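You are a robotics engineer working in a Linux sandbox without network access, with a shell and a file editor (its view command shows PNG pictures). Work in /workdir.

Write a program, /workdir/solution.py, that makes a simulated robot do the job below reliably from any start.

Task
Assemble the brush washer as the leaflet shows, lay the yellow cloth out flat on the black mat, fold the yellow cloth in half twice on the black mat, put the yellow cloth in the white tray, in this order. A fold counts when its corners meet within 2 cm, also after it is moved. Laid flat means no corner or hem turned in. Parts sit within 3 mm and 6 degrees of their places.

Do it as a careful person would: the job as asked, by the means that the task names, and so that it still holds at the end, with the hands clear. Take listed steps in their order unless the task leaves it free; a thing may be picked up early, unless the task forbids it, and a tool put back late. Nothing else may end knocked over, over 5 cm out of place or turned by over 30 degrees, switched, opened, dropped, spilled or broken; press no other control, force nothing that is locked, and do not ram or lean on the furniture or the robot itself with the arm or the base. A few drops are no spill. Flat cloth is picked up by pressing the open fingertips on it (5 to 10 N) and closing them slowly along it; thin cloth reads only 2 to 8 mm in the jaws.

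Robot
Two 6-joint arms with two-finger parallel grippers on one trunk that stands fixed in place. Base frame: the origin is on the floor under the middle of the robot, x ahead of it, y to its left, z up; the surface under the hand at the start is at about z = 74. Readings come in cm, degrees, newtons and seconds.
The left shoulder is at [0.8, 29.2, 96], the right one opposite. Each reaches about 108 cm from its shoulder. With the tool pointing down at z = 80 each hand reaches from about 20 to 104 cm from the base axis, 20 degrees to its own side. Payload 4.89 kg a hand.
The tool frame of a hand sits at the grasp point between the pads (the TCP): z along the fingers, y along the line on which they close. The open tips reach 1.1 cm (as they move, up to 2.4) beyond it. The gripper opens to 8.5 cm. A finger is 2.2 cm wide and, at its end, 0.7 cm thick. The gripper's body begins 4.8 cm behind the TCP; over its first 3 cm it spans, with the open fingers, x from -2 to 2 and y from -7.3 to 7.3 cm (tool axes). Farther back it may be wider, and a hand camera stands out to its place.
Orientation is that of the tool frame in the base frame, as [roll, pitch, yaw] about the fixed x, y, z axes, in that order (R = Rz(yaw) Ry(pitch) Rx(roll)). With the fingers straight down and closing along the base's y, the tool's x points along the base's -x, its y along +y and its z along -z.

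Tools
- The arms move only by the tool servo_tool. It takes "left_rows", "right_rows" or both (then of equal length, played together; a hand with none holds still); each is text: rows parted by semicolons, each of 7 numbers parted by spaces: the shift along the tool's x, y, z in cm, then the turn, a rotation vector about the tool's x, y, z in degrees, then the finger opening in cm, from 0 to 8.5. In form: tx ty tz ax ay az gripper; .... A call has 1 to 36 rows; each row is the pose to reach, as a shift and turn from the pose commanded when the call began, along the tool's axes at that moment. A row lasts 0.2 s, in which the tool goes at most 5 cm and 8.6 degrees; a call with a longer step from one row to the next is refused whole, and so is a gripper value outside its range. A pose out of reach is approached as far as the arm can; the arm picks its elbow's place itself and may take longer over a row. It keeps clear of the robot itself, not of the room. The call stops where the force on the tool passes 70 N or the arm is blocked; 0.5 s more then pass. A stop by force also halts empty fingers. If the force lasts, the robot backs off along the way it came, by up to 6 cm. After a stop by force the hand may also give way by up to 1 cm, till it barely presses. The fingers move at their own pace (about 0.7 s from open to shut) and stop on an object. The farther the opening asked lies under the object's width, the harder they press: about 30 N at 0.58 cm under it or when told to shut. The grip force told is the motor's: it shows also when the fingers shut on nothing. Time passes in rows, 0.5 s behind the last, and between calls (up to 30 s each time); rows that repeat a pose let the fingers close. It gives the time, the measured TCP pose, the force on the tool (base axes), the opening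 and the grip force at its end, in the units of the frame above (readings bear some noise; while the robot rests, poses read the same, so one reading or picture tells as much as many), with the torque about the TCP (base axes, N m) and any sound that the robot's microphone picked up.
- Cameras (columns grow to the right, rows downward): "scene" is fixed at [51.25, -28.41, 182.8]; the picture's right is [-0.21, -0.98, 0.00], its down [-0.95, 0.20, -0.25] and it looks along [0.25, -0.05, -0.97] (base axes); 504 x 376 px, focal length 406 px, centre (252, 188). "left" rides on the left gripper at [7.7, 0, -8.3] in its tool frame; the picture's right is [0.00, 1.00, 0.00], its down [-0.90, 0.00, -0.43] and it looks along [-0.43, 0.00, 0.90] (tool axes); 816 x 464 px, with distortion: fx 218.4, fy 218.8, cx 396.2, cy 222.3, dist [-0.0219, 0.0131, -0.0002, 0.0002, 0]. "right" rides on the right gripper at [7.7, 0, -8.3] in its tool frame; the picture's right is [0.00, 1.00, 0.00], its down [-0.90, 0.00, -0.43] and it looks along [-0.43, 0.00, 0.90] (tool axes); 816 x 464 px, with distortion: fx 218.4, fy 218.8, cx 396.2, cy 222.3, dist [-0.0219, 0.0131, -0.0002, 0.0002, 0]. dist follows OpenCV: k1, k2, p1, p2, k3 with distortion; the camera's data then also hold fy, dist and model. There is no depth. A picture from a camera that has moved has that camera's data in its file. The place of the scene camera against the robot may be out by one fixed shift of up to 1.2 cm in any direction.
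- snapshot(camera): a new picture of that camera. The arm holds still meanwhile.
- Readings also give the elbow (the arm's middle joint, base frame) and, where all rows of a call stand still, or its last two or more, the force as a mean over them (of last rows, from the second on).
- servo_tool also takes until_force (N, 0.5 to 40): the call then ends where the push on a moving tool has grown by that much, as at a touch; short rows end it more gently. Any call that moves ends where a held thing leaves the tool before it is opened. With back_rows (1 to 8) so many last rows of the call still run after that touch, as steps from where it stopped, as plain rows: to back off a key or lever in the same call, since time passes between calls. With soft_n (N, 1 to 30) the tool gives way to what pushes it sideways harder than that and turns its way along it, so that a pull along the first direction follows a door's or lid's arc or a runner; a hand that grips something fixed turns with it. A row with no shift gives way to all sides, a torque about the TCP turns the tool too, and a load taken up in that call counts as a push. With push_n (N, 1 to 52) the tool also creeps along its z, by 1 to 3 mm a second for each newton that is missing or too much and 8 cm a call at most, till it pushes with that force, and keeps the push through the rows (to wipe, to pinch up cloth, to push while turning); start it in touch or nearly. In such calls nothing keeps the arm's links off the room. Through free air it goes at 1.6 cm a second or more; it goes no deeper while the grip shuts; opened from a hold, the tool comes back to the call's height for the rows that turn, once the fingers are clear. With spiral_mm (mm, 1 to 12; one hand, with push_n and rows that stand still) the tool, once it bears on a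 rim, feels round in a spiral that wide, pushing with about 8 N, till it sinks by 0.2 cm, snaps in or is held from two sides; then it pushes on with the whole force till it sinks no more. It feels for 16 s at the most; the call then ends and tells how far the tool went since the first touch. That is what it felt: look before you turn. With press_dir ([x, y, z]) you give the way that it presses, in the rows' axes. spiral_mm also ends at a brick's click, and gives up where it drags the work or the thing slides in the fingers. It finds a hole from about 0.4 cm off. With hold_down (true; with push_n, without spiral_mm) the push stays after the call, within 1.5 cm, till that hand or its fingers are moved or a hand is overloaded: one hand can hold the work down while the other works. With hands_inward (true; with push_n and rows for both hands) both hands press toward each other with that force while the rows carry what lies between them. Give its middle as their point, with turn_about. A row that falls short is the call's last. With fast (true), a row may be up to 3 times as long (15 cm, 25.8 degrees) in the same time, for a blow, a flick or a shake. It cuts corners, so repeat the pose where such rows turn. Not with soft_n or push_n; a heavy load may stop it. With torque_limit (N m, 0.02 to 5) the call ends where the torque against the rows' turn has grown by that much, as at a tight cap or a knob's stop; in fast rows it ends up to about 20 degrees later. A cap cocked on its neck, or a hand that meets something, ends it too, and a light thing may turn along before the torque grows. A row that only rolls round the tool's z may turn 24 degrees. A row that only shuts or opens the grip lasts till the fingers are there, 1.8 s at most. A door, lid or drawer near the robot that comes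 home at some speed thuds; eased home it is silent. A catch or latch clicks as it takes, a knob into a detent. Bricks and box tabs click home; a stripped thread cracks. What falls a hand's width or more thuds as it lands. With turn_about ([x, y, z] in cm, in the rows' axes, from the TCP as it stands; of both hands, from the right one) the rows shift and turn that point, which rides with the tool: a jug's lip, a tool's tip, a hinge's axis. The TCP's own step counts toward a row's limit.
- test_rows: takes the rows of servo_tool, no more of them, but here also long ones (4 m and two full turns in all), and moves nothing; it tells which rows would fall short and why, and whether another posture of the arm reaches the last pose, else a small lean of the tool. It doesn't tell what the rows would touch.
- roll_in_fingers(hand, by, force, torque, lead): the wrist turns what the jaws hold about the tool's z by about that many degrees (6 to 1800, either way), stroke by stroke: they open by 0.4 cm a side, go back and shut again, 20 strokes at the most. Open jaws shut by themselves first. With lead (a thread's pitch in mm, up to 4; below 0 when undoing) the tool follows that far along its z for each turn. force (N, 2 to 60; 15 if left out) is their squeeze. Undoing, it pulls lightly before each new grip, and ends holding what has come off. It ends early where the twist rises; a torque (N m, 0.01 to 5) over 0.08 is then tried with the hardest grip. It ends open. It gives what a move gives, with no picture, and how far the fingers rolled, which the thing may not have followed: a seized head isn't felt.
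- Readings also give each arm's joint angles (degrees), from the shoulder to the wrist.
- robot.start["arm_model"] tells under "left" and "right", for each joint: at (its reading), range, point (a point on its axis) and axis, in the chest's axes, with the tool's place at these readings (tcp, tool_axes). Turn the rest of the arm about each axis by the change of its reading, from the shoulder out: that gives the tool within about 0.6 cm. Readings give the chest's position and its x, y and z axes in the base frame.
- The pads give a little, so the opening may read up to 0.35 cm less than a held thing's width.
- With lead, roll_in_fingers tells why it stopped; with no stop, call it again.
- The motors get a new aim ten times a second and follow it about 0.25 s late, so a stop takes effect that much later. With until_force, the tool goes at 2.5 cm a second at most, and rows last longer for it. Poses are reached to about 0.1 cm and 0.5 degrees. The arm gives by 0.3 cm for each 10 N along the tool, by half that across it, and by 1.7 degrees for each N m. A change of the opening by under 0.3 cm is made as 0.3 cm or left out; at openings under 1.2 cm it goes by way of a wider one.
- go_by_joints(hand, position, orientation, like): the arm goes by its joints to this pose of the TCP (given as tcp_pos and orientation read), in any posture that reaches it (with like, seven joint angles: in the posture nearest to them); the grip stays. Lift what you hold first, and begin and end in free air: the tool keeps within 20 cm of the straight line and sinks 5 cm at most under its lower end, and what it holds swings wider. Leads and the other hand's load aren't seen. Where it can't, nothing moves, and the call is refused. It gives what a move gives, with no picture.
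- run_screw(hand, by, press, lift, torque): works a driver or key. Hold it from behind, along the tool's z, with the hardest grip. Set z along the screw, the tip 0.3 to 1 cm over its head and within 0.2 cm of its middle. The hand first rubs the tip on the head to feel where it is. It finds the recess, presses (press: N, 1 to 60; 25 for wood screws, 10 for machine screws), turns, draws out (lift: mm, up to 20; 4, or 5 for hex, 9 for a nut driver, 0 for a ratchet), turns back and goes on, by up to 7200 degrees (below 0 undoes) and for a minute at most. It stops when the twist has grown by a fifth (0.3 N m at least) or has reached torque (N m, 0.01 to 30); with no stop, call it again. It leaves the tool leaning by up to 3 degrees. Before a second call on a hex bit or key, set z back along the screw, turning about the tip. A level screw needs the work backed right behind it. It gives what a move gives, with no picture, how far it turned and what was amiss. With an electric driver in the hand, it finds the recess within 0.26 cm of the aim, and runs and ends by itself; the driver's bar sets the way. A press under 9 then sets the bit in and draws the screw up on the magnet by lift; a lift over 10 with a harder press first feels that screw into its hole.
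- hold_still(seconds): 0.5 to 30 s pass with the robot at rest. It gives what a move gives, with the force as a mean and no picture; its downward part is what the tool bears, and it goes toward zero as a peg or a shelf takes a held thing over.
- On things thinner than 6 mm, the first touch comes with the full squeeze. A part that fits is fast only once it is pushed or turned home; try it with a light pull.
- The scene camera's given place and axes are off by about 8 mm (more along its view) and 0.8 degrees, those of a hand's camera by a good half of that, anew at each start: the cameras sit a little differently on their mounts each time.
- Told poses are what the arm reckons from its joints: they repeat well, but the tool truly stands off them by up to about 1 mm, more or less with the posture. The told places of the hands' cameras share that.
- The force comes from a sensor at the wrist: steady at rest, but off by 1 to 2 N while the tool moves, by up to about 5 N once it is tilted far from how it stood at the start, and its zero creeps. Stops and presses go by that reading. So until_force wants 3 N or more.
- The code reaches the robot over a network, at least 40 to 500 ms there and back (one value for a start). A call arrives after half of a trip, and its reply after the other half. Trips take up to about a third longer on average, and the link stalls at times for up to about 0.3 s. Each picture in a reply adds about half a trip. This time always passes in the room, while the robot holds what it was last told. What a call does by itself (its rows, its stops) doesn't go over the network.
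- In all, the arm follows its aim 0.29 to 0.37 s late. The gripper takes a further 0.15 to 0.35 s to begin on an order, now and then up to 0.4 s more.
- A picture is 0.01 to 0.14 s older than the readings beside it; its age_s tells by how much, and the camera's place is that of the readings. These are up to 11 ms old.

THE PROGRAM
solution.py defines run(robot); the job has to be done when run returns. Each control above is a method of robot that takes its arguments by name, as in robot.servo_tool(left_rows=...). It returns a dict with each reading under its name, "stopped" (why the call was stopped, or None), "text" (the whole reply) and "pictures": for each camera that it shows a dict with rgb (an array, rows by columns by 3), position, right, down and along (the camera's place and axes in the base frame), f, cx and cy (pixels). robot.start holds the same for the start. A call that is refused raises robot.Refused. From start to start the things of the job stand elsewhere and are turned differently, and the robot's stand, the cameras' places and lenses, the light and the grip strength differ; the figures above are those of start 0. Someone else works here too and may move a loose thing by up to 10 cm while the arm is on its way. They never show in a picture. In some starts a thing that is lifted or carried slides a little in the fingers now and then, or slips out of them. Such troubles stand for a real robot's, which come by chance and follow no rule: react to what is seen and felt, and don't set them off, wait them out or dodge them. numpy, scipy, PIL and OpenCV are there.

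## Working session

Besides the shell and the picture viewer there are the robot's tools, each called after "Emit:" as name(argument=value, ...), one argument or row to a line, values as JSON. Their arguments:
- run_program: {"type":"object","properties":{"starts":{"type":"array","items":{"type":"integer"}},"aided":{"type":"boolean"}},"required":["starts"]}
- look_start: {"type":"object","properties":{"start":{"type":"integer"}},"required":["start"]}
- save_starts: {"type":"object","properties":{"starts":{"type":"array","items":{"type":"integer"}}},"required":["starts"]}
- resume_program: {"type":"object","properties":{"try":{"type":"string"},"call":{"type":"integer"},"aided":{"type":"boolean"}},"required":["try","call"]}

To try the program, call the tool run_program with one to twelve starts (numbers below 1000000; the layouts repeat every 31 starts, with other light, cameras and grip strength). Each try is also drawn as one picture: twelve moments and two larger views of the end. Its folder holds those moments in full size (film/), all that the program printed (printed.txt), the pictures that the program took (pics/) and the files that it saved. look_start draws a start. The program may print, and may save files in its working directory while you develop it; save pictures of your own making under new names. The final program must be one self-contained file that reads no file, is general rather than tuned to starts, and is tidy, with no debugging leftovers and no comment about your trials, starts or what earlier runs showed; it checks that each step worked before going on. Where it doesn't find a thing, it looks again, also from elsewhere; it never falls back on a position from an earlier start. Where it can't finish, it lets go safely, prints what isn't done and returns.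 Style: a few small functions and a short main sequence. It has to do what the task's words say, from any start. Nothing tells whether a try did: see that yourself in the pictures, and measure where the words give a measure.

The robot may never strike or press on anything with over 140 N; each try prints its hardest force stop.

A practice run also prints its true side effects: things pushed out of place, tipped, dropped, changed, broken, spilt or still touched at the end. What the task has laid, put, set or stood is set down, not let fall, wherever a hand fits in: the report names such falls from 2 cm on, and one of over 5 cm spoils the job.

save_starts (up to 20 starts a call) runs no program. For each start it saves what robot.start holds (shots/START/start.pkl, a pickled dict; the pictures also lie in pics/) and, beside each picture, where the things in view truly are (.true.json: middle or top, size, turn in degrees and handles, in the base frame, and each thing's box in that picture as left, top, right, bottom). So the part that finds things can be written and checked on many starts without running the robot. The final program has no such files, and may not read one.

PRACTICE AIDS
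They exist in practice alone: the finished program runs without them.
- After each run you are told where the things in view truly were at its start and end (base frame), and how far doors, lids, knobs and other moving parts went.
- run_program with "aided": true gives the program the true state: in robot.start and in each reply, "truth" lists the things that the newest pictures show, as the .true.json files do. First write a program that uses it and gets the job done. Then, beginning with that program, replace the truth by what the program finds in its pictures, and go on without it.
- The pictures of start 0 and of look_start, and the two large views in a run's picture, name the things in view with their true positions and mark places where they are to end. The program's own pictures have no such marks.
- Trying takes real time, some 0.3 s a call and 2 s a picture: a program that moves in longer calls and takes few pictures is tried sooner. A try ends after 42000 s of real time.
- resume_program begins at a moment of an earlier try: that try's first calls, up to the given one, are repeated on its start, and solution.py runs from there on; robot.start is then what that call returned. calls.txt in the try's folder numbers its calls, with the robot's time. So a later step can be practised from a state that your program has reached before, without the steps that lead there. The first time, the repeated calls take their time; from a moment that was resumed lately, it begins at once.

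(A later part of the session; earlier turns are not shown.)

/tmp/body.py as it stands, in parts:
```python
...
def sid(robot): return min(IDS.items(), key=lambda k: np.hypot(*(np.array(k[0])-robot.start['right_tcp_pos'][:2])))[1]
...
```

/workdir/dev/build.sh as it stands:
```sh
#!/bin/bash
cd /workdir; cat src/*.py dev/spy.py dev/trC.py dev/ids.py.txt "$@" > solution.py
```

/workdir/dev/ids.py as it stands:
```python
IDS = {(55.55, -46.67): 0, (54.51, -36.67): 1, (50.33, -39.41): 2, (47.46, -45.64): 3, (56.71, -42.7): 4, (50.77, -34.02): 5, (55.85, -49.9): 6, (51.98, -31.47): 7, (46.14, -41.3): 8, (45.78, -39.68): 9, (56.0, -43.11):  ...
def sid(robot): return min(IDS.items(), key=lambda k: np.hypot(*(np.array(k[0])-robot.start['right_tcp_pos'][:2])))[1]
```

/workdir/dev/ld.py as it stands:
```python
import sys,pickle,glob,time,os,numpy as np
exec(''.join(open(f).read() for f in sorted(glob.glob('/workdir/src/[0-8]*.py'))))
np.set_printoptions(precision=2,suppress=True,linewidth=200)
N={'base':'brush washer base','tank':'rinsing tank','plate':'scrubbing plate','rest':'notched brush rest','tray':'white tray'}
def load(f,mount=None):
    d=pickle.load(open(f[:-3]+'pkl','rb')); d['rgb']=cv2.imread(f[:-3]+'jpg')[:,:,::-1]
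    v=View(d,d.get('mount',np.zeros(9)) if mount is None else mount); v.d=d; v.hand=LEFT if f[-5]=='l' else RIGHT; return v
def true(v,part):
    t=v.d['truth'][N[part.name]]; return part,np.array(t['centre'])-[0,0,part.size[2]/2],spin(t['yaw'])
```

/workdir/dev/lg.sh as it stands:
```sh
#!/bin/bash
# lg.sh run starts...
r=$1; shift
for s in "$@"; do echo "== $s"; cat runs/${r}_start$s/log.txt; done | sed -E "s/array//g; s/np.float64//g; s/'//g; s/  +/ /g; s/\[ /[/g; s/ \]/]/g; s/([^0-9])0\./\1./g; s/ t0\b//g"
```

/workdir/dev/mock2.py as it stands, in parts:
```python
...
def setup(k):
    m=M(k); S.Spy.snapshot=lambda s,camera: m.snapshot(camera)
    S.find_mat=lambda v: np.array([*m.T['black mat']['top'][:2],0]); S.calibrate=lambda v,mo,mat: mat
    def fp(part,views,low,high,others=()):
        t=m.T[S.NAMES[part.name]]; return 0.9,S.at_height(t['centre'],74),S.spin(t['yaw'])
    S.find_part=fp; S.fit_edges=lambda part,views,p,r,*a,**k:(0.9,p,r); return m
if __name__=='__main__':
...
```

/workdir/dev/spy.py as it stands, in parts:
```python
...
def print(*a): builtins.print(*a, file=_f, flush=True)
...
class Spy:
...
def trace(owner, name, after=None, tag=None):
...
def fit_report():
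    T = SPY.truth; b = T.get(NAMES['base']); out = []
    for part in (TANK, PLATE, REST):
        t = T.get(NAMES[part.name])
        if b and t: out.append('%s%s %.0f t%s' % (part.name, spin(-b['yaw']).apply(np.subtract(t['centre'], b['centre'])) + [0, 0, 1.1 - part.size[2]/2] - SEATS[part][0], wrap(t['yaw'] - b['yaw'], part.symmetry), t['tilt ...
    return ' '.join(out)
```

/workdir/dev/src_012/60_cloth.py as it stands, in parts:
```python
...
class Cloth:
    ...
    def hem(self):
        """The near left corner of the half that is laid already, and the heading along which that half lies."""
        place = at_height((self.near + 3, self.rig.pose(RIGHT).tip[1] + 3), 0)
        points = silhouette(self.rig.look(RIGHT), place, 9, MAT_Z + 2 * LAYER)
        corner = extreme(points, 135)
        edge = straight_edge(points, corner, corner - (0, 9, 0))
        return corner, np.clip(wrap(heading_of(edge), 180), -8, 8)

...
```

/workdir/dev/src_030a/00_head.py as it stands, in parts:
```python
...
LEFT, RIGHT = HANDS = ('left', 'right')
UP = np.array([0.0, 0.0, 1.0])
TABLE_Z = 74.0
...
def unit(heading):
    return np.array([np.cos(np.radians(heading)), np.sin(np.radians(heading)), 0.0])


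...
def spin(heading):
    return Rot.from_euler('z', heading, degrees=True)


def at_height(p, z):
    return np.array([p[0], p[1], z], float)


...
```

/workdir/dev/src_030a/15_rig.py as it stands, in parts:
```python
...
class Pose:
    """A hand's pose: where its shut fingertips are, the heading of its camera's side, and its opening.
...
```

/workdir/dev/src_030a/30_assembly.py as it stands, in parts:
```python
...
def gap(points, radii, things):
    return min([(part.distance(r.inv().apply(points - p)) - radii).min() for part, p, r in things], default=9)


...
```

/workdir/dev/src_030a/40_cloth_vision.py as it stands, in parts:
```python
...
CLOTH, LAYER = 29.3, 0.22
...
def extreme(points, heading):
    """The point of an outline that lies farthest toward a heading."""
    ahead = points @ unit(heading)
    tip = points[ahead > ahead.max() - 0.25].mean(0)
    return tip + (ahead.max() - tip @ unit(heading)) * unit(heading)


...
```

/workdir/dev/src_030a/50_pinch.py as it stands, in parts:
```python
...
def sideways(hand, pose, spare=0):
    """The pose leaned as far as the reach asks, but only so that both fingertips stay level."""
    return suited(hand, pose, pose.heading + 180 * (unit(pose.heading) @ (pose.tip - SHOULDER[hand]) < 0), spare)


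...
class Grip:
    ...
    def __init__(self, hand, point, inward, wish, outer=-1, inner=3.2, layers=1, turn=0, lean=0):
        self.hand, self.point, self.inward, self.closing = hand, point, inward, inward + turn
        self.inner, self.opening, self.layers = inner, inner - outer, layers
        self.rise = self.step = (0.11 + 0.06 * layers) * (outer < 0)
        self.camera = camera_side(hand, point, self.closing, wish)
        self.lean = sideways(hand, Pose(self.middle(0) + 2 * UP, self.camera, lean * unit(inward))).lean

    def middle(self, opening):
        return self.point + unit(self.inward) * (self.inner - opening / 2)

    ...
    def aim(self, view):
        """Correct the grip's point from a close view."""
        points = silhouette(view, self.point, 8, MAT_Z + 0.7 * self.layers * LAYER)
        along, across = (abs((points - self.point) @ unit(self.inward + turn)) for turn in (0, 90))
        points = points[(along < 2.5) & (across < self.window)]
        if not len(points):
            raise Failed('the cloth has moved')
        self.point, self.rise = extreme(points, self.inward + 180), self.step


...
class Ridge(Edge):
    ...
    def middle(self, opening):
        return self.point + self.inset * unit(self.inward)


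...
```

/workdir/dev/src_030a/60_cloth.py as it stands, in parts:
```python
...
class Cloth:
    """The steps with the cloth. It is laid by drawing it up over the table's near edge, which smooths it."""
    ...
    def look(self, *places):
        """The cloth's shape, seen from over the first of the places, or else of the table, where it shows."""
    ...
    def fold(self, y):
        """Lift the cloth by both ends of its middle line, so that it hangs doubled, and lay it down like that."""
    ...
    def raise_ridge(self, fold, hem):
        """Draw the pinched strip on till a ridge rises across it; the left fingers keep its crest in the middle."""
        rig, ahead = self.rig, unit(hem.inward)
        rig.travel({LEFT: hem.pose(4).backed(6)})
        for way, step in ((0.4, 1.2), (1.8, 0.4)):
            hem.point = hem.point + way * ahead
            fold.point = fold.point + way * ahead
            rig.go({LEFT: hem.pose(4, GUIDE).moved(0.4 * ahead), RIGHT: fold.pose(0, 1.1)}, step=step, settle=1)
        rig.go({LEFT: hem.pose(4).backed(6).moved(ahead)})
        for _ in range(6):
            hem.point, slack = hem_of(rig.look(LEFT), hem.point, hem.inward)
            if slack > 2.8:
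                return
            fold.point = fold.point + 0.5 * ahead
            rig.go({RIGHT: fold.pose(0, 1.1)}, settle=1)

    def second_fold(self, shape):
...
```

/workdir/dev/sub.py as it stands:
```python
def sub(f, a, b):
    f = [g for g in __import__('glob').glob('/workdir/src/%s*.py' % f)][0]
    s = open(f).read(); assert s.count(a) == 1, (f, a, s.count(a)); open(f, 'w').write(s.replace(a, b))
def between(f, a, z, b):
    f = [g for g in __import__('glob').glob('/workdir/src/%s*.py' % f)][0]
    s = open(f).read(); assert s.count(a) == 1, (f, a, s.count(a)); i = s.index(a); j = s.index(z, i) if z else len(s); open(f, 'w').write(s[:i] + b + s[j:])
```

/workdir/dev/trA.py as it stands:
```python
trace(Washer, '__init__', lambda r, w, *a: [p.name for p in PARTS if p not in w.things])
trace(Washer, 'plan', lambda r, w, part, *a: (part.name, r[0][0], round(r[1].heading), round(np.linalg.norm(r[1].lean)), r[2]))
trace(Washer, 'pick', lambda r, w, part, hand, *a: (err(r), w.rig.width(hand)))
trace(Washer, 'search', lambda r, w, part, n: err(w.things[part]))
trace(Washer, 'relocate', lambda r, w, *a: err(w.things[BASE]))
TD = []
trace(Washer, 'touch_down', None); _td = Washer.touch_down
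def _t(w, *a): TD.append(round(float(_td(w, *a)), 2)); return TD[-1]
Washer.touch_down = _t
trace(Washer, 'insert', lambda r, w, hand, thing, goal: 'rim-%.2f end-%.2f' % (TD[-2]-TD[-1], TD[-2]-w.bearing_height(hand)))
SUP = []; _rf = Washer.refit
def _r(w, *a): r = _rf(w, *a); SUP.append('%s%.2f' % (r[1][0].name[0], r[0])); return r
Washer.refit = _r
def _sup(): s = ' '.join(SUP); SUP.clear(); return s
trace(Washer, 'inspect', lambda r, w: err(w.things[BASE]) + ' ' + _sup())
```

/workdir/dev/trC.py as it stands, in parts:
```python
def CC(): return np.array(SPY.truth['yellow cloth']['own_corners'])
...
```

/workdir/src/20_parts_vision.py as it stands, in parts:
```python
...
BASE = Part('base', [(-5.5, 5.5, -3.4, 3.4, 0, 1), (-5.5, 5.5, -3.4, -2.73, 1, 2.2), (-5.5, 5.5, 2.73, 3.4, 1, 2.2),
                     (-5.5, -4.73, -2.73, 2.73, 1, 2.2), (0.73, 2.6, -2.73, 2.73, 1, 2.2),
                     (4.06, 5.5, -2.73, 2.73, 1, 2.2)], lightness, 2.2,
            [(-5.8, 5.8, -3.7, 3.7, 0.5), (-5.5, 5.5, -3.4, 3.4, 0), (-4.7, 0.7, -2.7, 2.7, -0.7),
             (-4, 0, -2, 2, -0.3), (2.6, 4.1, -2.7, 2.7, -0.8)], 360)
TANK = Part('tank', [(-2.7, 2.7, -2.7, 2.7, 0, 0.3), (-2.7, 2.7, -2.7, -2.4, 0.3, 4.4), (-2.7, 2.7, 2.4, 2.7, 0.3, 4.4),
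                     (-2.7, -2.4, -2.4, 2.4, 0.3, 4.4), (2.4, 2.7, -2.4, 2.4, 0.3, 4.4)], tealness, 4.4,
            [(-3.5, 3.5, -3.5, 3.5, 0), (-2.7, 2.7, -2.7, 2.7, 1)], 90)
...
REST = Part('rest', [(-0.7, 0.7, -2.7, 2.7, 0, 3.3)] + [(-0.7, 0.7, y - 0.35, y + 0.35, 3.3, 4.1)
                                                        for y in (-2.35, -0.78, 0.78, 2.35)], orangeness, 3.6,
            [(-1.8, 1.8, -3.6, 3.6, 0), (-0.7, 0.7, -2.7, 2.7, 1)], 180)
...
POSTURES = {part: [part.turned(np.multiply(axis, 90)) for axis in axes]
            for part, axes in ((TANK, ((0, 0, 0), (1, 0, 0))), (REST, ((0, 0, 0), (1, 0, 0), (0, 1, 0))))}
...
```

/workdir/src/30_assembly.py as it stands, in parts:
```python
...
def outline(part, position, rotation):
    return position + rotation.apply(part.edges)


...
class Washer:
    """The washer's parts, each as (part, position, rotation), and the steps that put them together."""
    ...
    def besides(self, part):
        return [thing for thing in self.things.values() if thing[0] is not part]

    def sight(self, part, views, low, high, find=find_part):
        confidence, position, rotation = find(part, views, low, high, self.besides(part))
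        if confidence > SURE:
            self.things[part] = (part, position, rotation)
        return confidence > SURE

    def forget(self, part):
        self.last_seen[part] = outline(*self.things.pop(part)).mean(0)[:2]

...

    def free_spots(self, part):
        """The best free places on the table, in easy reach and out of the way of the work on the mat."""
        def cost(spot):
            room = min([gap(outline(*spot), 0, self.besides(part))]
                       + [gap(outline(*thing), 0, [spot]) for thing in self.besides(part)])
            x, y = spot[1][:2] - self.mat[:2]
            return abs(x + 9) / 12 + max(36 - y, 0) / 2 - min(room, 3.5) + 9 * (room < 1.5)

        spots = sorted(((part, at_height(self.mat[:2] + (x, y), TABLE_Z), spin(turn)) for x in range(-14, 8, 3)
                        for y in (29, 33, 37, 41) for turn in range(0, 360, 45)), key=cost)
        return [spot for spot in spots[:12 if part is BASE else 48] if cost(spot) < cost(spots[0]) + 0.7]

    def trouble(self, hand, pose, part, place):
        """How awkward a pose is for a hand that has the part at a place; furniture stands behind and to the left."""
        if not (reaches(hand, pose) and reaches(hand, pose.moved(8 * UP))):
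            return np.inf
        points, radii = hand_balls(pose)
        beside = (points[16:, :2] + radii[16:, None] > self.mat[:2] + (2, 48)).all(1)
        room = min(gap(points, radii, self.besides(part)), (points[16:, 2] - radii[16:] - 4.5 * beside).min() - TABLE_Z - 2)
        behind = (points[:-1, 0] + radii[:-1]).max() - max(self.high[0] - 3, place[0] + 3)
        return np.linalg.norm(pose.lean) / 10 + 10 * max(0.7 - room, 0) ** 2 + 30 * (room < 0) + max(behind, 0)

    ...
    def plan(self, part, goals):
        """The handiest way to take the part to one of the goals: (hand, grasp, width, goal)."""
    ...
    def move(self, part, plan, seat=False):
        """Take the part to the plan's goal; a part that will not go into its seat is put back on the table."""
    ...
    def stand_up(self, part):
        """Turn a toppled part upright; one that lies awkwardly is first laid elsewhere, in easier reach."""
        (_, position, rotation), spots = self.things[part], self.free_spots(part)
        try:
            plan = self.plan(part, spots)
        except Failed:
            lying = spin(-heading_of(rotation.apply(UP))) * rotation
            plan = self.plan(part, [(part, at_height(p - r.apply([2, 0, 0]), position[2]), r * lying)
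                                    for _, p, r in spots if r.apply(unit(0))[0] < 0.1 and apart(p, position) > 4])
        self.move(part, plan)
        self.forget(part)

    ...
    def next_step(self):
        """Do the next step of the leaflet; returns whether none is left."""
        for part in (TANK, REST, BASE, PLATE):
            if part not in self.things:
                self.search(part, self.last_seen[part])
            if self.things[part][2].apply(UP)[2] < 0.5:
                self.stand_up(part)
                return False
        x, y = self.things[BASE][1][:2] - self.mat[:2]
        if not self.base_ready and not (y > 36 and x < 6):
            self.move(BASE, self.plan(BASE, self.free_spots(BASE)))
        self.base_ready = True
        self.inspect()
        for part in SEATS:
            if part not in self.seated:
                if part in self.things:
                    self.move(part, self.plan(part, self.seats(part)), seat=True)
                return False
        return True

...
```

```bash
cd /workdir && python3 - <<'E'
exec(open('dev/sub.py').read())
sub('30','if r.apply(unit(0))[0] < 0.1 and','if r.apply(unit(0)) @ unit(215) > 0 and')
between('30','    def free_spots','    def trouble','''    def free_spots(self, part, wanted, count):
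        """The best places on the table with the wanted room, in easy reach; the base keeps away from the mat."""
        def cost(spot):
            room = min([gap(outline(*spot), 0, self.besides(part))]
                       + [gap(outline(*thing), 0, [spot]) for thing in self.besides(part)])
            x, y = spot[1][:2] - self.mat[:2]
            return abs(x + 9) / 12 + (part is BASE) * max(36 - y, 0) / 2 - min(room, wanted) + 9 * (room < 1.5)

        spots = sorted(((part, at_height(self.mat[:2] + (x, y), TABLE_Z), spin(turn)) for x in range(-14, 8, 3)
                        for y in range(25, 42, 4) for turn in range(0, 360, 45)), key=cost)
        limit = cost(spots[0]) + wanted / 5
        return [spot for spot in spots[:count] if cost(spot) < limit]

''')
sub('30','self.things[part], self.free_spots(part)','self.things[part], self.free_spots(part, 7, 48)')
sub('30','self.free_spots(BASE)','self.free_spots(BASE, 3.5, 12)')
E
time python3 dev/t_right.py 200 > /tmp/r.txt; grep -c '|.*|' /tmp/r.txt; grep 'FAIL\||.*|.*|\|{' /tmp/r.txt; grep -o '>[+-][0-9]* low' /tmp/r.txt | sort | uniq -c
```

```text
61
123 rest z0.7 at[10. 42.] up  63 gap11.6 | l +0>+0[-1. 24.]135 | r +0>+0[ 2. 28.]135 | r +48>-42 low1.2  1s
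141 rest z0.7 at[ 2. 30.] up-166 gap0.6 FAIL no hand can get at the rest low99.0  0s
174 rest z2.7 at[ 0. 43.] up -49 gap0.9 FAIL no hand can get at the rest low99.0  0s
     21 >+50 low
      7 >+54 low
     41 >+58 low
     16 >-30 low
     43 >-34 low
     33 >-38 low
     33 >-42 low
      4 >-46 low
real	1m4.136s
user	2m5.223s
sys	0m0.100s
```

```bash
cd /workdir && cat dev/mock3.py; cat dev/all.sh dev/f2.sh
```

```text
exec(open('/workdir/dev/mock2.py').read().split("if __name__")[0])
import cv2,os
sil0=S.silhouette
def real(f,centre):
    d=pickle.load(open(f,'rb')); d['rgb']=cv2.imread(f[:-3]+'jpg')[:,:,::-1]; return sil0(S.View(d,d['mount']),centre,28)
for k in sys.argv[1:]:
    m=setup(k); mat=np.array(m.T['black mat']['top']); st={'n':0}; tray=np.array(m.T['white tray']['centre'])-mat
    if hasattr(S,'Washer'): S.Washer.assemble=lambda w:0
    def rect(x0,x1,y0,y1):
        c=np.array([[x0,y0,0],[x1,y0,0],[x1,y1,0],[x0,y1,0]],float)+mat; return np.vstack([np.linspace(c[i],c[(i+1)%4],300) for i in range(4)])
    F=sorted(glob.glob('/workdir/runs/011_start%s/*look_r.pkl'%k))
    sq=rect(-17.5,11.8,-10.3,19); cut=sq[(sq-mat)@S.unit(45)<20.3]; pk=rect(-18,-3,2,17); strip=rect(-17.5,-3,-11.8,17.5)
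    once=[cut,sq,strip]+[pk]*int(os.environ.get('PK',3))
    seq=[real(f,mat+(-3,2,0)) for f in F[:2]]+[rect(-18,8,-7,18)]+once+[rect(tray[0]-7.5,tray[0]+7.5,tray[1]-7.5,tray[1]+7.5)]
    def sil(view,centre,reach,z=0):
        if reach==28: st['n']+=1; st['P']=seq[min(st['n']-1,len(seq)-1)]
        if reach==19: return rect(-15,0,-10,16)
        return st['P']
    S.silhouette=sil; m.held=0.4; S.print('== start',k); S.run(m); S.print('time',round(m.t))
#!/bin/bash
r=$1; shift; for s in "$@"; do dev/lg.sh $r $s | grep -v 'find_tray\|laid\|STOP.*left the tool\|put_down\|FAILED\|tap moved' | sed -E 's/look open//; s/ t[0-9]+//; s/SPREAD/S/; s/ true \[[^]]*\]//; s/pinch_once/P/; s/ \([-0-9.]+:[-0-9.]+\)//g; s/PAIRS.*//; s/sides //; s/share //; s/^#[0-9]+ (P|iron|pat|spread|fetch)/~\1/' | cut -c1-135 | tr '\n' '|' | sed -E 's/\|([^~])/\n\1/g'; echo; done
#!/bin/bash
# f2.sh run starts : from the strip on
r=$1; shift; for s in "$@"; do dev/lg.sh $r $s | grep -v 'iron\|find_tray\|laid\|STOP\| pat\|tap moved\|put_down\|FAILED' | awk '/PAIRS/{f=1} f||/==|SLACK|Trying|not neat/' | sed -E 's/look open [0-9.]+ share//; s/#[0-9]+ (t[0-9]+ )?//; s/SPREAD/S/; s/pinch_once/P/; s/ \([-0-9.]+:[-0-9.]+\)//; s/PAIRS.*//; s/sides //' | cut -c1-125 | tr '\n' '|' | sed -E 's/\|( ?\.[0-9]+ \[)/\n \1/g'; echo; done
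```

```bash
cd /workdir && cat > dev/expI.py <<'E'
_hem_of = hem_of
def hem_of(view, point, axis):
    e, s = _hem_of(view, point, axis); builtins.print('(%.1f/%.1f)' % (s, CLOTH - np.ptp(CC()[:, 1])), end='', file=_f); return e, s
_next = Cloth.next_step
def next_step(c):
    if not hasattr(c, 't0'): c.t0 = SPY.t
    if SPY.t > c.t0 + 380: print('CAPPED'); return True
    return _next(c)
Cloth.next_step = next_step
trace(Washer, 'stand_up', lambda r, w, part: '')
_assemble = Washer.assemble
def assemble(w):
    try:
        if TOPPLE and TOPPLE[0] in w.things:
            part, k, heading = TOPPLE; _, foot, turn = POSTURES[part][k]; r0 = spin(heading)
            goals = [(part, p + r.apply(foot), r * turn) for _, p, r in w.free_spots(part, 7, 48)]
            try: w.move(part, w.plan(part, goals)); w.forget(part); print('LAID DOWN', part.name, k)
            except Failed as e: print('lay down failed', e)
        _assemble(w)
    except Failed as e: print('ASSEMBLY FAILED', e)
    except Exception: print('CRASH', traceback.format_exc()[-600:])
    try: print('t%.0f FIT' % SPY.t, fit_report())
    except Exception: pass
Washer.assemble = assemble
_run = run
def run(robot):
    global SPY, TOPPLE; SPY = Spy(robot)
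    TOPPLE = {0: (REST, 2, 0), 1: (REST, 1, 0), 5: (TANK, 1, 0), 7: (REST, 2, 0), 8: (REST, 1, 0), 9: (REST, 2, 0)}.get(sid(robot))
    try: _run(SPY)
    except Exception: print('CRASH', traceback.format_exc()[-600:])
E
dev/build.sh dev/trA.py dev/expI.py && sed -i 's/S.fit_edges=lambda part,views,p,r,\*a,\*\*k:(0.9,p,r)/S.find_posture=fp; S.fit_edges=lambda part,views,p,r,*a,**k:(0.9,0.6,p,r)/' dev/mock2.py && python3 - <<'E'
s=open('/workdir/dev/mock2.py').read()
s=s.replace("S.find_part=fp;","S.find_part=fp; S.Washer.sight.__defaults__=(fp,);")
open('/workdir/dev/mock2.py','w').write(s)
E
ls shots | head -40 | tr '\n' ' '; PK=3 python3 dev/mock3.py 21 25 30 14; grep '==\|!!\|Trying\|CRASH\|time\|not ' /tmp/mock/log.txt | cut -c1-200 | head -40
```

```text
0 1 10 11 12 13 14 15 16 17 18 19 2 20 21 22 23 24 25 26 27 28 29 3 30 4 5 6 7 8 9 == start 21
time 345
== start 25
time 328
== start 30
(3.3/13.9)!! left {'stretch81.6@[ 65. -35.  77.]', 'stretch81.6@[ 65. -35.  78.]'} [ 64.6 -34.9  77.7] t 220
time 327
== start 14
(3.3/11.9)!! left {'stretch81.6@[ 65. -35.  77.]', 'stretch81.6@[ 65. -35.  78.]'} [ 64.6 -34.8  77.7] t 257
time 364
```

```bash
cd /workdir && python3 - <<'E'
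exec(open('dev/sub.py').read())
sub('50','''        self.hand, self.point, self.inward, self.closing = hand, point, inward, inward + turn
''','''        self.hand, self.inward, self.closing, self.least_lean = hand, inward, inward + turn, lean * unit(inward)
''')
sub('50','''        self.lean = sideways(hand, Pose(self.middle(0) + 2 * UP, self.camera, lean * unit(inward))).lean
''','''        self.set_at(point)

    def set_at(self, point):
        self.point = point
        self.lean = sideways(self.hand, Pose(self.middle(0) + 2 * UP, self.camera, self.least_lean)).lean
''')
sub('50','''        self.point, self.rise = extreme(points, self.inward + 180), self.step
''','''        self.set_at(extreme(points, self.inward + 180))
        self.rise = self.step
''')
sub('60','''            hem.point = hem.point + way * ahead
            fold.point = fold.point + way * ahead
''','''            for grip in (hem, fold):
                grip.set_at(grip.point + way * ahead)
''')
sub('60','''            hem.point, slack = hem_of(rig.look(LEFT), hem.point, hem.inward)
            if slack > 2.8:
                return
            fold.point = fold.point + 0.5 * ahead
''','''            point, slack = hem_of(rig.look(LEFT), hem.point, hem.inward)
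            hem.set_at(point)
            if slack > 2.8:
                return
            fold.set_at(fold.point + 0.5 * ahead)
''')
E
dev/build.sh dev/trA.py dev/expI.py; PK=3 python3 dev/mock3.py 21 30 14; grep '==\|!!\|Trying\|CRASH\|time\|not ' /tmp/mock/log.txt | cut -c1-200 | head; sed -n '/def raise_ridge/,/def neaten/p' src/60_cloth.py
```

```text
== start 21
time 345
== start 30
time 327
== start 14
time 363
    def raise_ridge(self, fold, hem):
        """Draw the pinched strip on till a ridge rises across it; the left fingers keep its crest in the middle."""
        rig, ahead = self.rig, unit(hem.inward)
        rig.travel({LEFT: hem.pose(4).backed(6)})
        for way, step in ((0.4, 1.2), (1.8, 0.4)):
            for grip in (hem, fold):
                grip.set_at(grip.point + way * ahead)
            rig.go({LEFT: hem.pose(4, GUIDE).moved(0.4 * ahead), RIGHT: fold.pose(0, 1.1)}, step=step, settle=1)
        rig.go({LEFT: hem.pose(4).backed(6).moved(ahead)})
        for _ in range(6):
            point, slack = hem_of(rig.look(LEFT), hem.point, hem.inward)
            hem.set_at(point)
            if slack > 2.8:
                return
            fold.set_at(fold.point + 0.5 * ahead)
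            rig.go({RIGHT: fold.pose(0, 1.1)}, settle=1)

    def second_fold(self, shape):
        """Take the strip by the middle of its fold and, at the hems, by the ridge that runs out from there."""
        rig, (near, far) = self.rig, (shape.corners[[0, 3]] + shape.corners[[1, 2]]) / 2
        axis = heading_of(far - near)
        fold = Ridge(RIGHT, far, axis + 180, 180, self.by_turns(1.1, 0.8, 1.5), 2, VEE)
        hem = Ridge(LEFT, near, axis, 180, 1.5, 2, VEE)
        pinch_layers(rig, {RIGHT: fold}, ALL_LAYERS)
        self.raise_ridge(fold, hem)
        rig.go({LEFT: hem.pose(6.5, 3)}, {LEFT: hem.pose(6.5, 0.5)}, step=1)
        rig.play({LEFT: [hem.pose(opening, 0.5) for opening in (*np.linspace(5.8, 1.2, 8), 0, 0, 0)]})
        if not ALL_LAYERS < rig.width(LEFT) < 0.7:
            unpinch(rig, {LEFT: hem, RIGHT: fold})
            raise Failed('the fingers did not catch both hems in one crease')
        self.fold(self.left - 5)
        self.neaten(self.look())

    def neaten(self, shape):
```

```bash
cd /workdir && cat > /tmp/m2.py <<'E'
exec(open('/workdir/dev/mock2.py').read().split("if __name__")[0])
pick=S.Washer.pick; S.Cloth.fold_and_stow=lambda c:0; S.Washer.insert=lambda *a:0
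for k in sys.argv[1:]:
    m=setup(k)
    def pk(w,part,hand,grasp,width): m.held=width; return pick(w,part,hand,grasp,width)
    S.Washer.pick=pk; S.print('== start',k); S.run(m); S.print('time',round(m.t))
E
time python3 /tmp/m2.py $(seq 0 30); grep '==\|!!\|Trying\|CRASH\|time\|not \|plan (\|LAID\|FAIL' /tmp/mock/log.txt | sed -E 's/#[0-9]+ t[0-9]+ plan //' | tr '\n' ' ' | sed 's/== /\n/g' | tr -d "'," | cut -c1-260
```

```text
start 0 (rest r 152 40 5.4) LAID DOWN rest 2 (tank r -132 0 5.4) (plate r 149 16 1.6) (rest l -118 0 1.4) time 167 
start 1 (rest l 37 32 1.4) LAID DOWN rest 1 (base r -105 0 6.8) (tank l 6 0 5.4) (plate r 167 0 1.6) (rest r -143 0 1.4) time 187 
start 2 (base r 80 0 6.8) (tank l 159 20 5.4) (plate r -139 8 1.6) (rest l 69 0 1.4) time 146 
start 3 (base r 172 0 6.8) (tank l 46 0 5.4) (plate l 159 28 0.6) (rest r -72 0 1.4) time 144 
start 4 (base r -144 20 6.8) (tank r 67 0 5.4) (plate l 162 4 0.6) (rest l 44 0 1.4) time 145 
start 5 (tank r 82 60 5.4) LAID DOWN tank 1 (base l -98 0 6.8) (tank r 172 8 5.4) (plate l 32 4 1.6) (rest r -58 0 1.4) time 192 
start 6 (tank r -130 0 5.4) (plate l -42 0 1.6) (rest r -155 20 5.4) time 129 
start 7 FAILED no hand can get at the rest (tank r -127 0 5.4) (plate l -110 0 1.6) (rest l 156 8 5.4) time 127 
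start 8 (rest r -172 44 1.4) LAID DOWN rest 1 (base l 47 12 6.8) (tank l -62 8 5.4) (plate l 12 0 1.6) (rest l 8 0 1.4) time 199 
start 9 (rest r 7 60 5.4) LAID DOWN rest 2 (base r -89 0 6.8) (tank l -158 12 5.4) (plate l 62 0 1.6) (rest r -83 0 1.4) time 192 
start 10 (base r 90 0 6.8) (tank r -106 0 5.4) (plate l 112 24 1.6) (rest l 173 0 1.4) time 143 
start 11 (base l -94 0 6.8) (tank l 119 8 5.4) (plate l 174 0 1.6) (rest r 122 0 1.4) time 141 
start 12 (base r -139 20 6.8) (tank r 65 4 5.4) (plate l -109 0 1.6) (rest r 157 0 1.4) time 153 
start 13 (base l 167 0 6.8) (tank r -167 28 5.4) (plate r -69 0 1.6) (rest l -138 0 1.4) time 147 
start 14 (base r 150 0 6.8) (tank r -153 4 5.4) (plate r -180 0 1.6) (rest r -136 16 1.4) time 146 
start 15 (base r -158 0 6.8) (tank r -127 0 5.4) (plate r -162 20 0.6) (rest l 162 0 1.4) time 143 
start 16 (base l -96 0 6.8) (tank l -79 20 5.4) (plate l 172 8 1.6) (rest r -53 0 1.4) time 148 
start 17 (base r -87 0 6.8) (tank r -175 8 5.4) (plate l 179 0 1.6) (rest l 133 4 1.4) time 147 
start 18 (base l -153 0 6.8) (tank r -163 0 5.4) (plate r -150 0 1.6) (rest r -74 0 1.4) time 147 
start 19 (tank l 175 0 5.4) (plate l 154 16 0.6) (rest r -70 0 1.4) time 124 
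start 20 (base r -75 0 6.8) (tank l -132 0 5.4) (plate l 166 24 0.6) (rest l 59 0 1.4) time 147 
start 21 (base r -48 0 6.8) (tank l -136 0 5.4) (plate l 142 24 1.6) (rest l 153 0 1.4) time 146 
start 22 (tank r -91 0 5.4) (plate l -161 4 1.6) (rest r 176 8 5.4) time 126 
start 23 (base r -162 0 6.8) (tank l 110 0 5.4) (plate l -94 4 1.6) (rest r -172 0 1.4) time 146 
start 24 (base l 1 0 6.8) (tank l -82 0 5.4) (plate l 108 0 1.6) (rest l -173 0 1.4) time 151 
start 25 (base l 166 16 6.8) (tank r -124 0 5.4) (plate l 176 0 1.6) (rest l 144 0 1.4) time 146 
start 26 (base l -65 0 6.8) (tank r -173 8 5.4) (plate r -164 0 1.6) (rest l 149 16 1.4) time 152 
start 27 (base r -87 0 6.8) (tank l 82 0 5.4) (plate r -58 0 1.6) (rest r -116 4 1.4) time 145 
start 28 (base r -106 0 6.8) (tank l -83 0 5.4) (plate l 8 0 1.6) (rest r 145 0 1.4) time 145 
start 29 (base l -83 0 6.8) (tank r -165 0 5.4) (plate r 144 28 1.6) (rest r -170 0 1.4) time 151 
start 30 (base r -92 0 6.8) (tank r 46 32 5.4) (plate l -57 0 1.6) (rest r -159 4 5.4) time 153 
real	0m32.923s
user	0m32.523s
sys	0m0.511s
```

```bash
cd /workdir && sed -i 's/7: (REST, 2, 0)/22: (REST, 2, 0)/' dev/expI.py && dev/build.sh dev/trA.py dev/expI.py && python3 -c "import solution" && rm -rf dev/src_030a && cp -r src dev/src_030
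```

```text
(no output)
```

Emit:
run_program(
  starts=[21,25,30,0,1,5,7,8,9,19,22,23],
  aided=true,
)

```text
start 21: the program ran to its end; ended at 632 s after 265 calls; force stops 0; side effects: none; picture: runs/030_start21/film.png
truly, at the start (base frame, cm): brush washer base middle [81.4, -2.9, 75.1], turned -48.0 degrees; rinsing tank middle [76.4, 10.6, 76.2], turned -136.0 degrees; scrubbing plate middle [96.4, 3.6, 76.9], turned 142.0 degrees; notched brush rest middle [67.8, 6.1, 76.0], turned 63.0 degrees; yellow cloth middle [80.6, -29.9, 75.9], its own corners [[80.0, -26.3, 74.3], [86.4, -29.6, 74.3], [75.0, -39.9, 74.3], [67.1, -23.5, 74.3]], 33% lying open; black mat top [78.8, -32.7, 74.2], turned -90.0 degrees; white tray top [79.6, -68.9, 74.4], turned -76.0 degrees; white tray middle [79.6, -68.9, 75.0], turned -76.0 degrees
truly, at the end (base frame, cm): brush washer base middle [82.8, 4.1, 75.1], turned -135.0 degrees; rinsing tank middle [84.2, 5.5, 77.2], turned -135.0 degrees; scrubbing plate middle [84.2, 5.4, 78.3], turned -135.0 degrees; notched brush rest middle [80.5, 1.7, 77.2], turned 45.0 degrees; yellow cloth middle [79.8, -69.2, 74.8], its own corners [[85.0, -60.7, 74.5], [84.3, -61.4, 76.1], [83.9, -60.5, 75.3], [84.5, -60.4, 74.5]], 26% lying open; black mat top [78.8, -32.7, 74.2], turned -90.0 degrees; white tray top [79.6, -68.9, 74.4], turned -76.0 degrees; white tray middle [79.6, -68.9, 75.0], turned -76.0 degrees
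truly, parts that move: top black chest of drawers black drawer slides from 0 (shut) to 343 (open) mm: 0 at the start, 0 to 0 on the way, 0 at the end

start 25: the program ran to its end; ended at 653 s after 305 calls; force stops 0; side effects: none; picture: runs/030_start25/film.png
truly, at the start (base frame, cm): brush washer base middle [92.8, 1.1, 75.1], turned -14.0 degrees; rinsing tank middle [79.9, -7.9, 76.2], turned -124.0 degrees; scrubbing plate middle [76.5, 3.7, 76.9], turned 176.0 degrees; notched brush rest middle [63.2, 10.2, 76.0], turned -126.0 degrees; yellow cloth middle [80.5, -28.7, 76.0], its own corners [[79.8, -28.2, 74.3], [86.4, -30.3, 74.3], [75.7, -38.8, 74.3], [67.7, -22.2, 74.4]], 31% lying open; black mat top [78.8, -32.7, 74.2], turned -90.0 degrees; white tray top [79.3, -70.5, 74.4], turned -93.0 degrees
truly, at the end (base frame, cm): brush washer base middle [64.9, 0.4, 75.1], turned 0.0 degrees; rinsing tank middle [62.9, 0.5, 77.2], turned -90.0 degrees; scrubbing plate middle [62.9, 0.6, 78.3], turned 180.0 degrees; notched brush rest middle [68.2, 0.4, 77.2], turned 180.0 degrees; yellow cloth middle [68.8, -22.1, 74.6], its own corners [[62.8, -14.8, 75.9], [62.8, -14.6, 74.7], [62.9, -14.8, 74.6], [63.3, -14.7, 74.6]], 26% lying open; black mat top [78.8, -32.7, 74.2], turned -90.0 degrees; white tray top [79.3, -70.5, 74.4], turned -93.0 degrees; white tray middle [79.3, -70.5, 75.0], turned -93.0 degrees

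start 30: the program ran to its end; ended at 605 s after 278 calls; force stops 0; side effects: none; picture: runs/030_start30/film.png
truly, at the start (base frame, cm): brush washer base middle [78.3, -6.8, 75.1], turned -92.0 degrees; rinsing tank middle [98.0, 2.1, 76.2], turned 46.0 degrees; scrubbing plate middle [76.1, 4.2, 76.9], turned -57.0 degrees; notched brush rest middle [90.2, -10.4, 76.0], turned 21.0 degrees; yellow cloth middle [82.6, -39.1, 76.1], its own corners [[84.7, -37.3, 74.3], [88.0, -43.2, 74.3], [73.0, -41.4, 74.3], [73.9, -27.8, 74.4]], 26% lying open; black mat top [78.8, -37.7, 74.2], turned -90.0 degrees; white tray top [77.1, -74.4, 74.4], turned -104.0 degrees
truly, at the end (base frame, cm): brush washer base middle [65.1, -0.9, 75.1], turned -89.0 degrees; rinsing tank middle [65.2, 1.1, 77.2], turned 90.0 degrees; scrubbing plate middle [65.2, 1.1, 78.3], turned -89.0 degrees; notched brush rest middle [65.2, -4.2, 77.2], turned 90.0 degrees; yellow cloth middle [76.7, -73.9, 74.8], its own corners [[84.1, -67.2, 74.5], [83.7, -68.1, 76.1], [83.5, -67.2, 75.9], [83.6, -67.2, 74.8]], 26% lying open; black mat top [78.8, -37.7, 74.2], turned -90.0 degrees; white tray top [77.1, -74.4, 74.4], turned -104.0 degrees; white tray middle [77.1, -74.4, 75.0], turned -104.0 degrees
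truly, parts that move: top black chest of drawers black drawer slides from 0 (shut) to 343 (open) mm: 0 at the start, 0 to 0 on the way, 0 at the end

start 0: the program ran to its end; ended at 615 s after 268 calls; force stops 0; side effects: none; picture: runs/030_start0/film.png
truly, at the start (base frame, cm): brush washer base middle [78.7, 6.7, 75.1], turned 68.0 degrees; rinsing tank middle [74.6, -7.5, 76.2], turned -132.0 degrees; scrubbing plate middle [91.3, -5.1, 76.9], turned 149.0 degrees; notched brush rest middle [67.1, -7.3, 76.0], turned -28.0 degrees; yellow cloth middle [80.0, -34.7, 75.9], its own corners [[78.6, -31.5, 74.5], [85.7, -35.6, 74.3], [76.1, -45.2, 74.3], [66.5, -29.0, 74.3]], 32% lying open; black mat top [78.8, -32.7, 74.2], turned -90.0 degrees; white tray top [79.1, -68.6, 74.4], turned -78.0 degrees; white tray middle [79.1, -68.6, 75.0], turned -78.0 degrees
truly, at the end (base frame, cm): brush washer base middle [78.5, 6.6, 75.1], turned 67.0 degrees; rinsing tank middle [77.7, 4.8, 77.2], turned -113.0 degrees; scrubbing plate middle [77.7, 4.9, 78.3], turned -112.0 degrees; notched brush rest middle [79.8, 9.6, 77.2], turned -113.0 degrees; yellow cloth middle [79.7, -68.7, 74.7], its own corners [[85.3, -60.6, 74.5], [85.4, -61.7, 76.2], [85.2, -60.5, 75.3], [85.1, -60.5, 74.6]], 26% lying open; black mat top [78.8, -32.7, 74.2], turned -90.0 degrees; white tray top [79.1, -68.6, 74.4], turned -78.0 degrees; white tray middle [79.1, -68.6, 75.0], turned -78.0 degrees
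truly, parts that move: top black chest of drawers black drawer slides from 0 (shut) to 343 (open) mm: 0 at the start, 0 to 0 on the way, 0 at the end

start 1: the program ran to its end; ended at 714 s after 273 calls; force stops 0; side effects: none; picture: runs/030_start1/film.png
truly, at the start (base frame, cm): brush washer base middle [81.8, -10.2, 75.3], turned -105.0 degrees; rinsing tank middle [83.9, 9.5, 76.2], turned 6.0 degrees; scrubbing plate middle [72.1, -5.3, 76.9], turned 167.0 degrees; notched brush rest middle [61.6, -3.2, 76.0], turned -53.0 degrees; yellow cloth middle [82.5, -33.6, 76.0], its own corners [[81.2, -30.6, 74.3], [87.9, -34.4, 74.3], [78.0, -44.2, 74.3], [69.1, -27.6, 74.4]], 31% lying open; black mat top [78.8, -32.7, 74.2], turned -90.0 degrees; white tray top [79.1, -69.6, 74.4], turned -86.0 degrees
truly, at the end (base frame, cm): brush washer base middle [64.9, 0.2, 75.1], turned -135.0 degrees; rinsing tank middle [66.3, 1.7, 77.2], turned 45.0 degrees; scrubbing plate middle [66.3, 1.8, 78.3], turned -135.0 degrees; notched brush rest middle [62.5, -2.1, 77.2], turned -136.0 degrees; yellow cloth middle [78.8, -70.5, 74.8], its own corners [[85.3, -63.2, 74.5], [85.0, -63.9, 76.4], [84.9, -63.1, 75.1], [85.0, -63.0, 74.5]], 25% lying open; black mat top [78.8, -32.7, 74.2], turned -90.0 degrees; white tray top [79.1, -69.6, 74.4], turned -86.0 degrees; white tray middle [79.1, -69.6, 75.0], turned -86.0 degrees
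truly, parts that move: top black chest of drawers black drawer slides from 0 (shut) to 343 (open) mm: 0 at the start, 0 to 0 on the way, 0 at the end

start 5: the program ran to its end; ended at 954 s after 372 calls; force stops 0; side effects: none; picture: runs/030_start5/film.png
truly, at the start (base frame, cm): brush washer base middle [75.8, 0.3, 75.1], turned -98.0 degrees; rinsing tank middle [90.1, -5.8, 76.2], turned 172.0 degrees; scrubbing plate middle [86.3, 2.5, 76.9], turned 32.0 degrees; notched brush rest middle [67.0, -9.0, 76.0], turned 32.0 degrees; yellow cloth middle [79.9, -30.8, 76.1], its own corners [[78.8, -29.0, 74.4], [85.9, -30.5, 74.3], [75.7, -41.0, 74.3], [66.5, -25.4, 74.3]], 32% lying open; black mat top [78.8, -32.7, 74.2], turned -90.0 degrees; white tray top [70.3, -69.5, 74.4], turned -90.0 degrees
truly, at the end (base frame, cm): brush washer base middle [73.8, 3.8, 75.1], turned -89.0 degrees; rinsing tank middle [73.9, 5.7, 77.2], turned 91.0 degrees; scrubbing plate middle [73.9, 5.7, 78.3], turned 91.0 degrees; notched brush rest middle [73.8, 0.5, 77.2], turned 91.0 degrees; yellow cloth middle [67.8, -28.1, 74.4], its own corners [[60.9, -42.9, 74.3], [61.3, -13.4, 74.3], [61.2, -12.9, 75.2], [61.2, -42.0, 76.0]], 50% lying open; black mat top [78.8, -32.7, 74.2], turned -90.0 degrees; white tray top [70.3, -69.5, 74.4], turned -90.0 degrees; white tray middle [70.3, -69.5, 75.0], turned -90.0 degrees

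start 7: the program ran to its end; ended at 737 s after 338 calls; force stops 0; side effects: none; picture: runs/030_start7/film.png
truly, at the start (base frame, cm): brush washer base middle [70.2, 6.0, 75.1], turned -58.0 degrees; rinsing tank middle [71.9, -8.5, 76.3], turned 53.0 degrees; scrubbing plate middle [83.2, 10.5, 76.9], turned -110.0 degrees; notched brush rest middle [93.4, 10.0, 76.0], turned 156.0 degrees; yellow cloth middle [77.8, -33.6, 75.7], its own corners [[80.1, -30.9, 74.3], [82.9, -37.5, 74.3], [67.6, -39.9, 74.3], [69.0, -22.3, 74.5]], 30% lying open; black mat top [78.8, -32.7, 74.2], turned -90.0 degrees; white tray top [84.0, -69.4, 74.4], turned -96.0 degrees
truly, at the end (base frame, cm): brush washer base middle [70.1, 5.9, 75.1], turned -59.0 degrees; rinsing tank middle [69.0, 7.6, 77.2], turned 31.0 degrees; scrubbing plate middle [69.0, 7.5, 78.3], turned -59.0 degrees; notched brush rest middle [71.8, 3.1, 77.2], turned 121.0 degrees; yellow cloth middle [68.7, -21.9, 74.6], its own corners [[62.7, -14.6, 74.6], [62.4, -14.7, 75.0], [62.6, -14.5, 75.0], [63.5, -14.2, 74.3]], 26% lying open; black mat top [78.8, -32.7, 74.2], turned -90.0 degrees; white tray top [84.0, -69.4, 74.4], turned -96.0 degrees; white tray middle [84.0, -69.4, 75.0], turned -96.0 degrees
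truly, parts that move: top black chest of drawers black drawer slides from 0 (shut) to 343 (open) mm: 0 at the start, 0 to 0 on the way, 0 at the end; second black chest of drawers black drawer slides from 0 (shut) to 343 (open) mm: 0 at the start, 0 to 0 on the way, 0 at the end

start 8: the program ran to its end; ended at 1162 s after 470 calls; force stops 0; side effects: none; picture: runs/030_start8/film.png
truly, at the start (base frame, cm): brush washer base middle [90.7, 7.4, 75.1], turned 47.0 degrees; rinsing tank middle [84.6, -5.4, 76.2], turned 118.0 degrees; scrubbing plate middle [71.2, 8.2, 76.9], turned 12.0 degrees; notched brush rest middle [71.6, -7.3, 76.0], turned 98.0 degrees; yellow cloth middle [82.7, -35.0, 75.7], its own corners [[83.9, -32.4, 74.7], [89.0, -37.9, 74.3], [74.2, -42.3, 74.3], [73.3, -24.5, 74.4]], 30% lying open; black mat top [78.8, -32.7, 74.2], turned -90.0 degrees; white tray top [78.9, -67.7, 74.4], turned -88.0 degrees
truly, at the end (base frame, cm): brush washer base middle [85.8, 8.4, 75.1], turned 46.0 degrees; rinsing tank middle [84.4, 6.9, 77.2], turned 137.0 degrees; scrubbing plate middle [84.4, 7.0, 78.3], turned 47.0 degrees; notched brush rest middle [88.2, 11.4, 76.9], turned 54.0 degrees; yellow cloth middle [78.9, -67.2, 74.8], its own corners [[85.0, -59.2, 74.5], [84.2, -59.9, 76.2], [84.1, -59.1, 75.2], [84.5, -58.9, 74.5]], 26% lying open; black mat top [78.8, -32.7, 74.2], turned -90.0 degrees; white tray top [78.9, -67.7, 74.4], turned -88.0 degrees; white tray middle [78.9, -67.7, 75.0], turned -88.0 degrees
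truly, parts that move: bottom right small parts cabinet drawer slides from 0 (shut) to 125 (open) mm: 0 at the start, 0 to 0 on the way, 0 at the end; top black chest of drawers black drawer slides from 0 (shut) to 343 (open) mm: 0 at the start, 0 to 0 on the way, 0 at the end

start 9: the program ran to its end; ended at 745 s after 326 calls; force stops 0; side effects: none; picture: runs/030_start9/film.png
truly, at the start (base frame, cm): brush washer base middle [77.4, -3.8, 75.1], turned -89.0 degrees; rinsing tank middle [91.3, 5.7, 76.2], turned -158.0 degrees; scrubbing plate middle [72.9, 11.0, 76.9], turned 62.0 degrees; notched brush rest middle [65.9, -4.3, 76.0], turned 7.0 degrees; yellow cloth middle [75.1, -29.2, 75.9], its own corners [[77.0, -26.8, 74.3], [80.6, -33.0, 74.3], [64.6, -32.3, 74.3], [66.7, -17.4, 74.5]], 26% lying open; black mat top [78.8, -32.7, 74.2], turned -90.0 degrees; white tray top [78.7, -66.9, 74.4], turned -91.0 degrees
truly, at the end (base frame, cm): brush washer base middle [64.9, 4.3, 75.1], turned -45.0 degrees; rinsing tank middle [63.5, 5.7, 77.2], turned -135.0 degrees; scrubbing plate middle [63.4, 5.7, 78.3], turned 135.0 degrees; notched brush rest middle [67.2, 2.0, 77.2], turned -45.0 degrees; yellow cloth middle [79.0, -66.9, 75.0], its own corners [[85.2, -59.2, 74.5], [83.9, -60.8, 76.1], [84.5, -58.9, 75.6], [83.8, -60.5, 74.6]], 25% lying open; black mat top [78.8, -32.7, 74.2], turned -90.0 degrees; white tray top [78.7, -66.9, 74.4], turned -91.0 degrees; white tray middle [78.7, -66.9, 75.0], turned -91.0 degrees
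truly, parts that move: bottom right small parts cabinet drawer slides from 0 (shut) to 125 (open) mm: 0 at the start, 0 to 0 on the way, 0 at the end; top black chest of drawers black drawer slides from 0 (shut) to 343 (open) mm: 0 at the start, 0 to 0 on the way, 0 at the end

start 19: the program ran to its end; ended at 468 s after 224 calls; force stops 0; side effects: none; picture: runs/030_start19/film.png
truly, at the start (base frame, cm): brush washer base middle [82.2, 2.7, 75.1], turned -115.0 degrees; rinsing tank middle [66.6, -6.1, 76.2], turned -5.0 degrees; scrubbing plate middle [93.5, 2.3, 76.9], turned 64.0 degrees; notched brush rest middle [75.1, -8.2, 76.0], turned 20.0 degrees; yellow cloth middle [79.2, -40.5, 76.1], its own corners [[81.5, -37.3, 74.4], [83.9, -44.2, 74.3], [67.4, -44.1, 74.3], [73.5, -27.5, 74.3]], 31% lying open; black mat top [78.8, -37.7, 74.2], turned -90.0 degrees; white tray top [74.2, -72.8, 74.4], turned -89.0 degrees; white tray middle [74.2, -72.8, 75.0], turned -89.0 degrees
truly, at the end (base frame, cm): brush washer base middle [82.3, 2.7, 75.1], turned -115.0 degrees; rinsing tank middle [83.2, 4.5, 77.2], turned -25.0 degrees; scrubbing plate middle [83.2, 4.5, 78.3], turned 65.0 degrees; notched brush rest middle [80.9, -0.3, 77.2], turned 65.0 degrees; yellow cloth middle [74.4, -72.7, 74.9], its own corners [[80.5, -65.0, 74.5], [80.4, -65.7, 76.0], [80.4, -65.2, 75.3], [80.1, -64.9, 74.6]], 24% lying open; black mat top [78.8, -37.7, 74.2], turned -90.0 degrees; white tray top [74.2, -72.8, 74.4], turned -89.0 degrees; white tray middle [74.2, -72.8, 75.0], turned -89.0 degrees
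truly, parts that move: top black chest of drawers black drawer slides from 0 (shut) to 343 (open) mm: 0 at the start, 0 to 0 on the way, 0 at the end

start 22: the program ran to its end; ended at 645 s after 256 calls; force stops 0; side effects: none; picture: runs/030_start22/film.png
truly, at the start (base frame, cm): brush washer base middle [82.8, -0.9, 75.1], turned -155.0 degrees; rinsing tank middle [85.5, -12.8, 76.2], turned -91.0 degrees; scrubbing plate middle [69.6, 0.7, 76.9], turned 19.0 degrees; notched brush rest middle [93.9, -12.6, 76.0], turned 176.0 degrees; yellow cloth middle [80.5, -39.3, 75.9], its own corners [[82.9, -36.7, 74.3], [86.6, -42.9, 74.3], [70.8, -41.3, 74.3], [73.8, -26.7, 74.5]], 29% lying open; black mat top [78.8, -37.7, 74.2], turned -90.0 degrees; white tray top [83.6, -74.7, 74.4], turned -86.0 degrees
truly, at the end (base frame, cm): brush washer base middle [82.8, -1.0, 75.1], turned -155.0 degrees; rinsing tank middle [84.7, -0.1, 77.2], turned -65.0 degrees; scrubbing plate middle [84.8, 0.0, 78.3], turned 25.0 degrees; notched brush rest middle [79.8, -2.4, 77.2], turned -155.0 degrees; yellow cloth middle [67.8, -32.9, 74.4], its own corners [[61.1, -18.0, 75.8], [60.7, -47.4, 75.0], [61.1, -47.6, 74.8], [61.8, -19.1, 75.1]], 50% lying open; black mat top [78.8, -37.7, 74.2], turned -90.0 degrees; white tray top [83.6, -74.7, 74.4], turned -86.0 degrees; white tray middle [83.6, -74.7, 75.0], turned -86.0 degrees

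start 23: the program ran to its end; ended at 1606 s after 617 calls; force stops 0; side effects: none; picture: runs/030_start23/film.png
truly, at the start (base frame, cm): brush washer base middle [77.3, -3.0, 75.1], turned 18.0 degrees; rinsing tank middle [78.6, 9.8, 76.2], turned 110.0 degrees; scrubbing plate middle [89.2, 8.3, 76.9], turned -94.0 degrees; notched brush rest middle [64.7, -6.9, 76.0], turned 98.0 degrees; yellow cloth middle [82.9, -27.7, 75.9], its own corners [[82.3, -25.3, 74.3], [88.4, -30.2, 74.3], [74.7, -35.3, 74.3], [71.7, -17.9, 74.4]], 34% lying open; black mat top [83.8, -32.7, 74.2], turned -90.0 degrees; white tray top [83.3, -69.1, 74.4], turned -75.0 degrees; white tray middle [83.3, -69.1, 75.0], turned -75.0 degrees
truly, at the end (base frame, cm): brush washer base middle [70.0, 4.1, 75.1], turned -45.0 degrees; rinsing tank middle [68.6, 5.5, 77.2], turned 135.0 degrees; scrubbing plate middle [68.7, 5.5, 78.3], turned -45.0 degrees; notched brush rest middle [72.3, 1.8, 77.2], turned 135.0 degrees; yellow cloth middle [83.8, -69.5, 74.9], its own corners [[89.3, -61.0, 74.7], [87.9, -61.4, 76.1], [87.8, -60.9, 75.5], [88.4, -60.8, 74.5]], 26% lying open; black mat top [83.8, -32.7, 74.2], turned -90.0 degrees; white tray top [83.3, -69.1, 74.4], turned -75.0 degrees; white tray middle [83.3, -69.1, 75.0], turned -75.0 degrees
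truly, parts that move: top black chest of drawers black drawer slides from 0 (shut) to 343 (open) mm: 0 at the start, 0 to 0 on the way, 0 at the end
```

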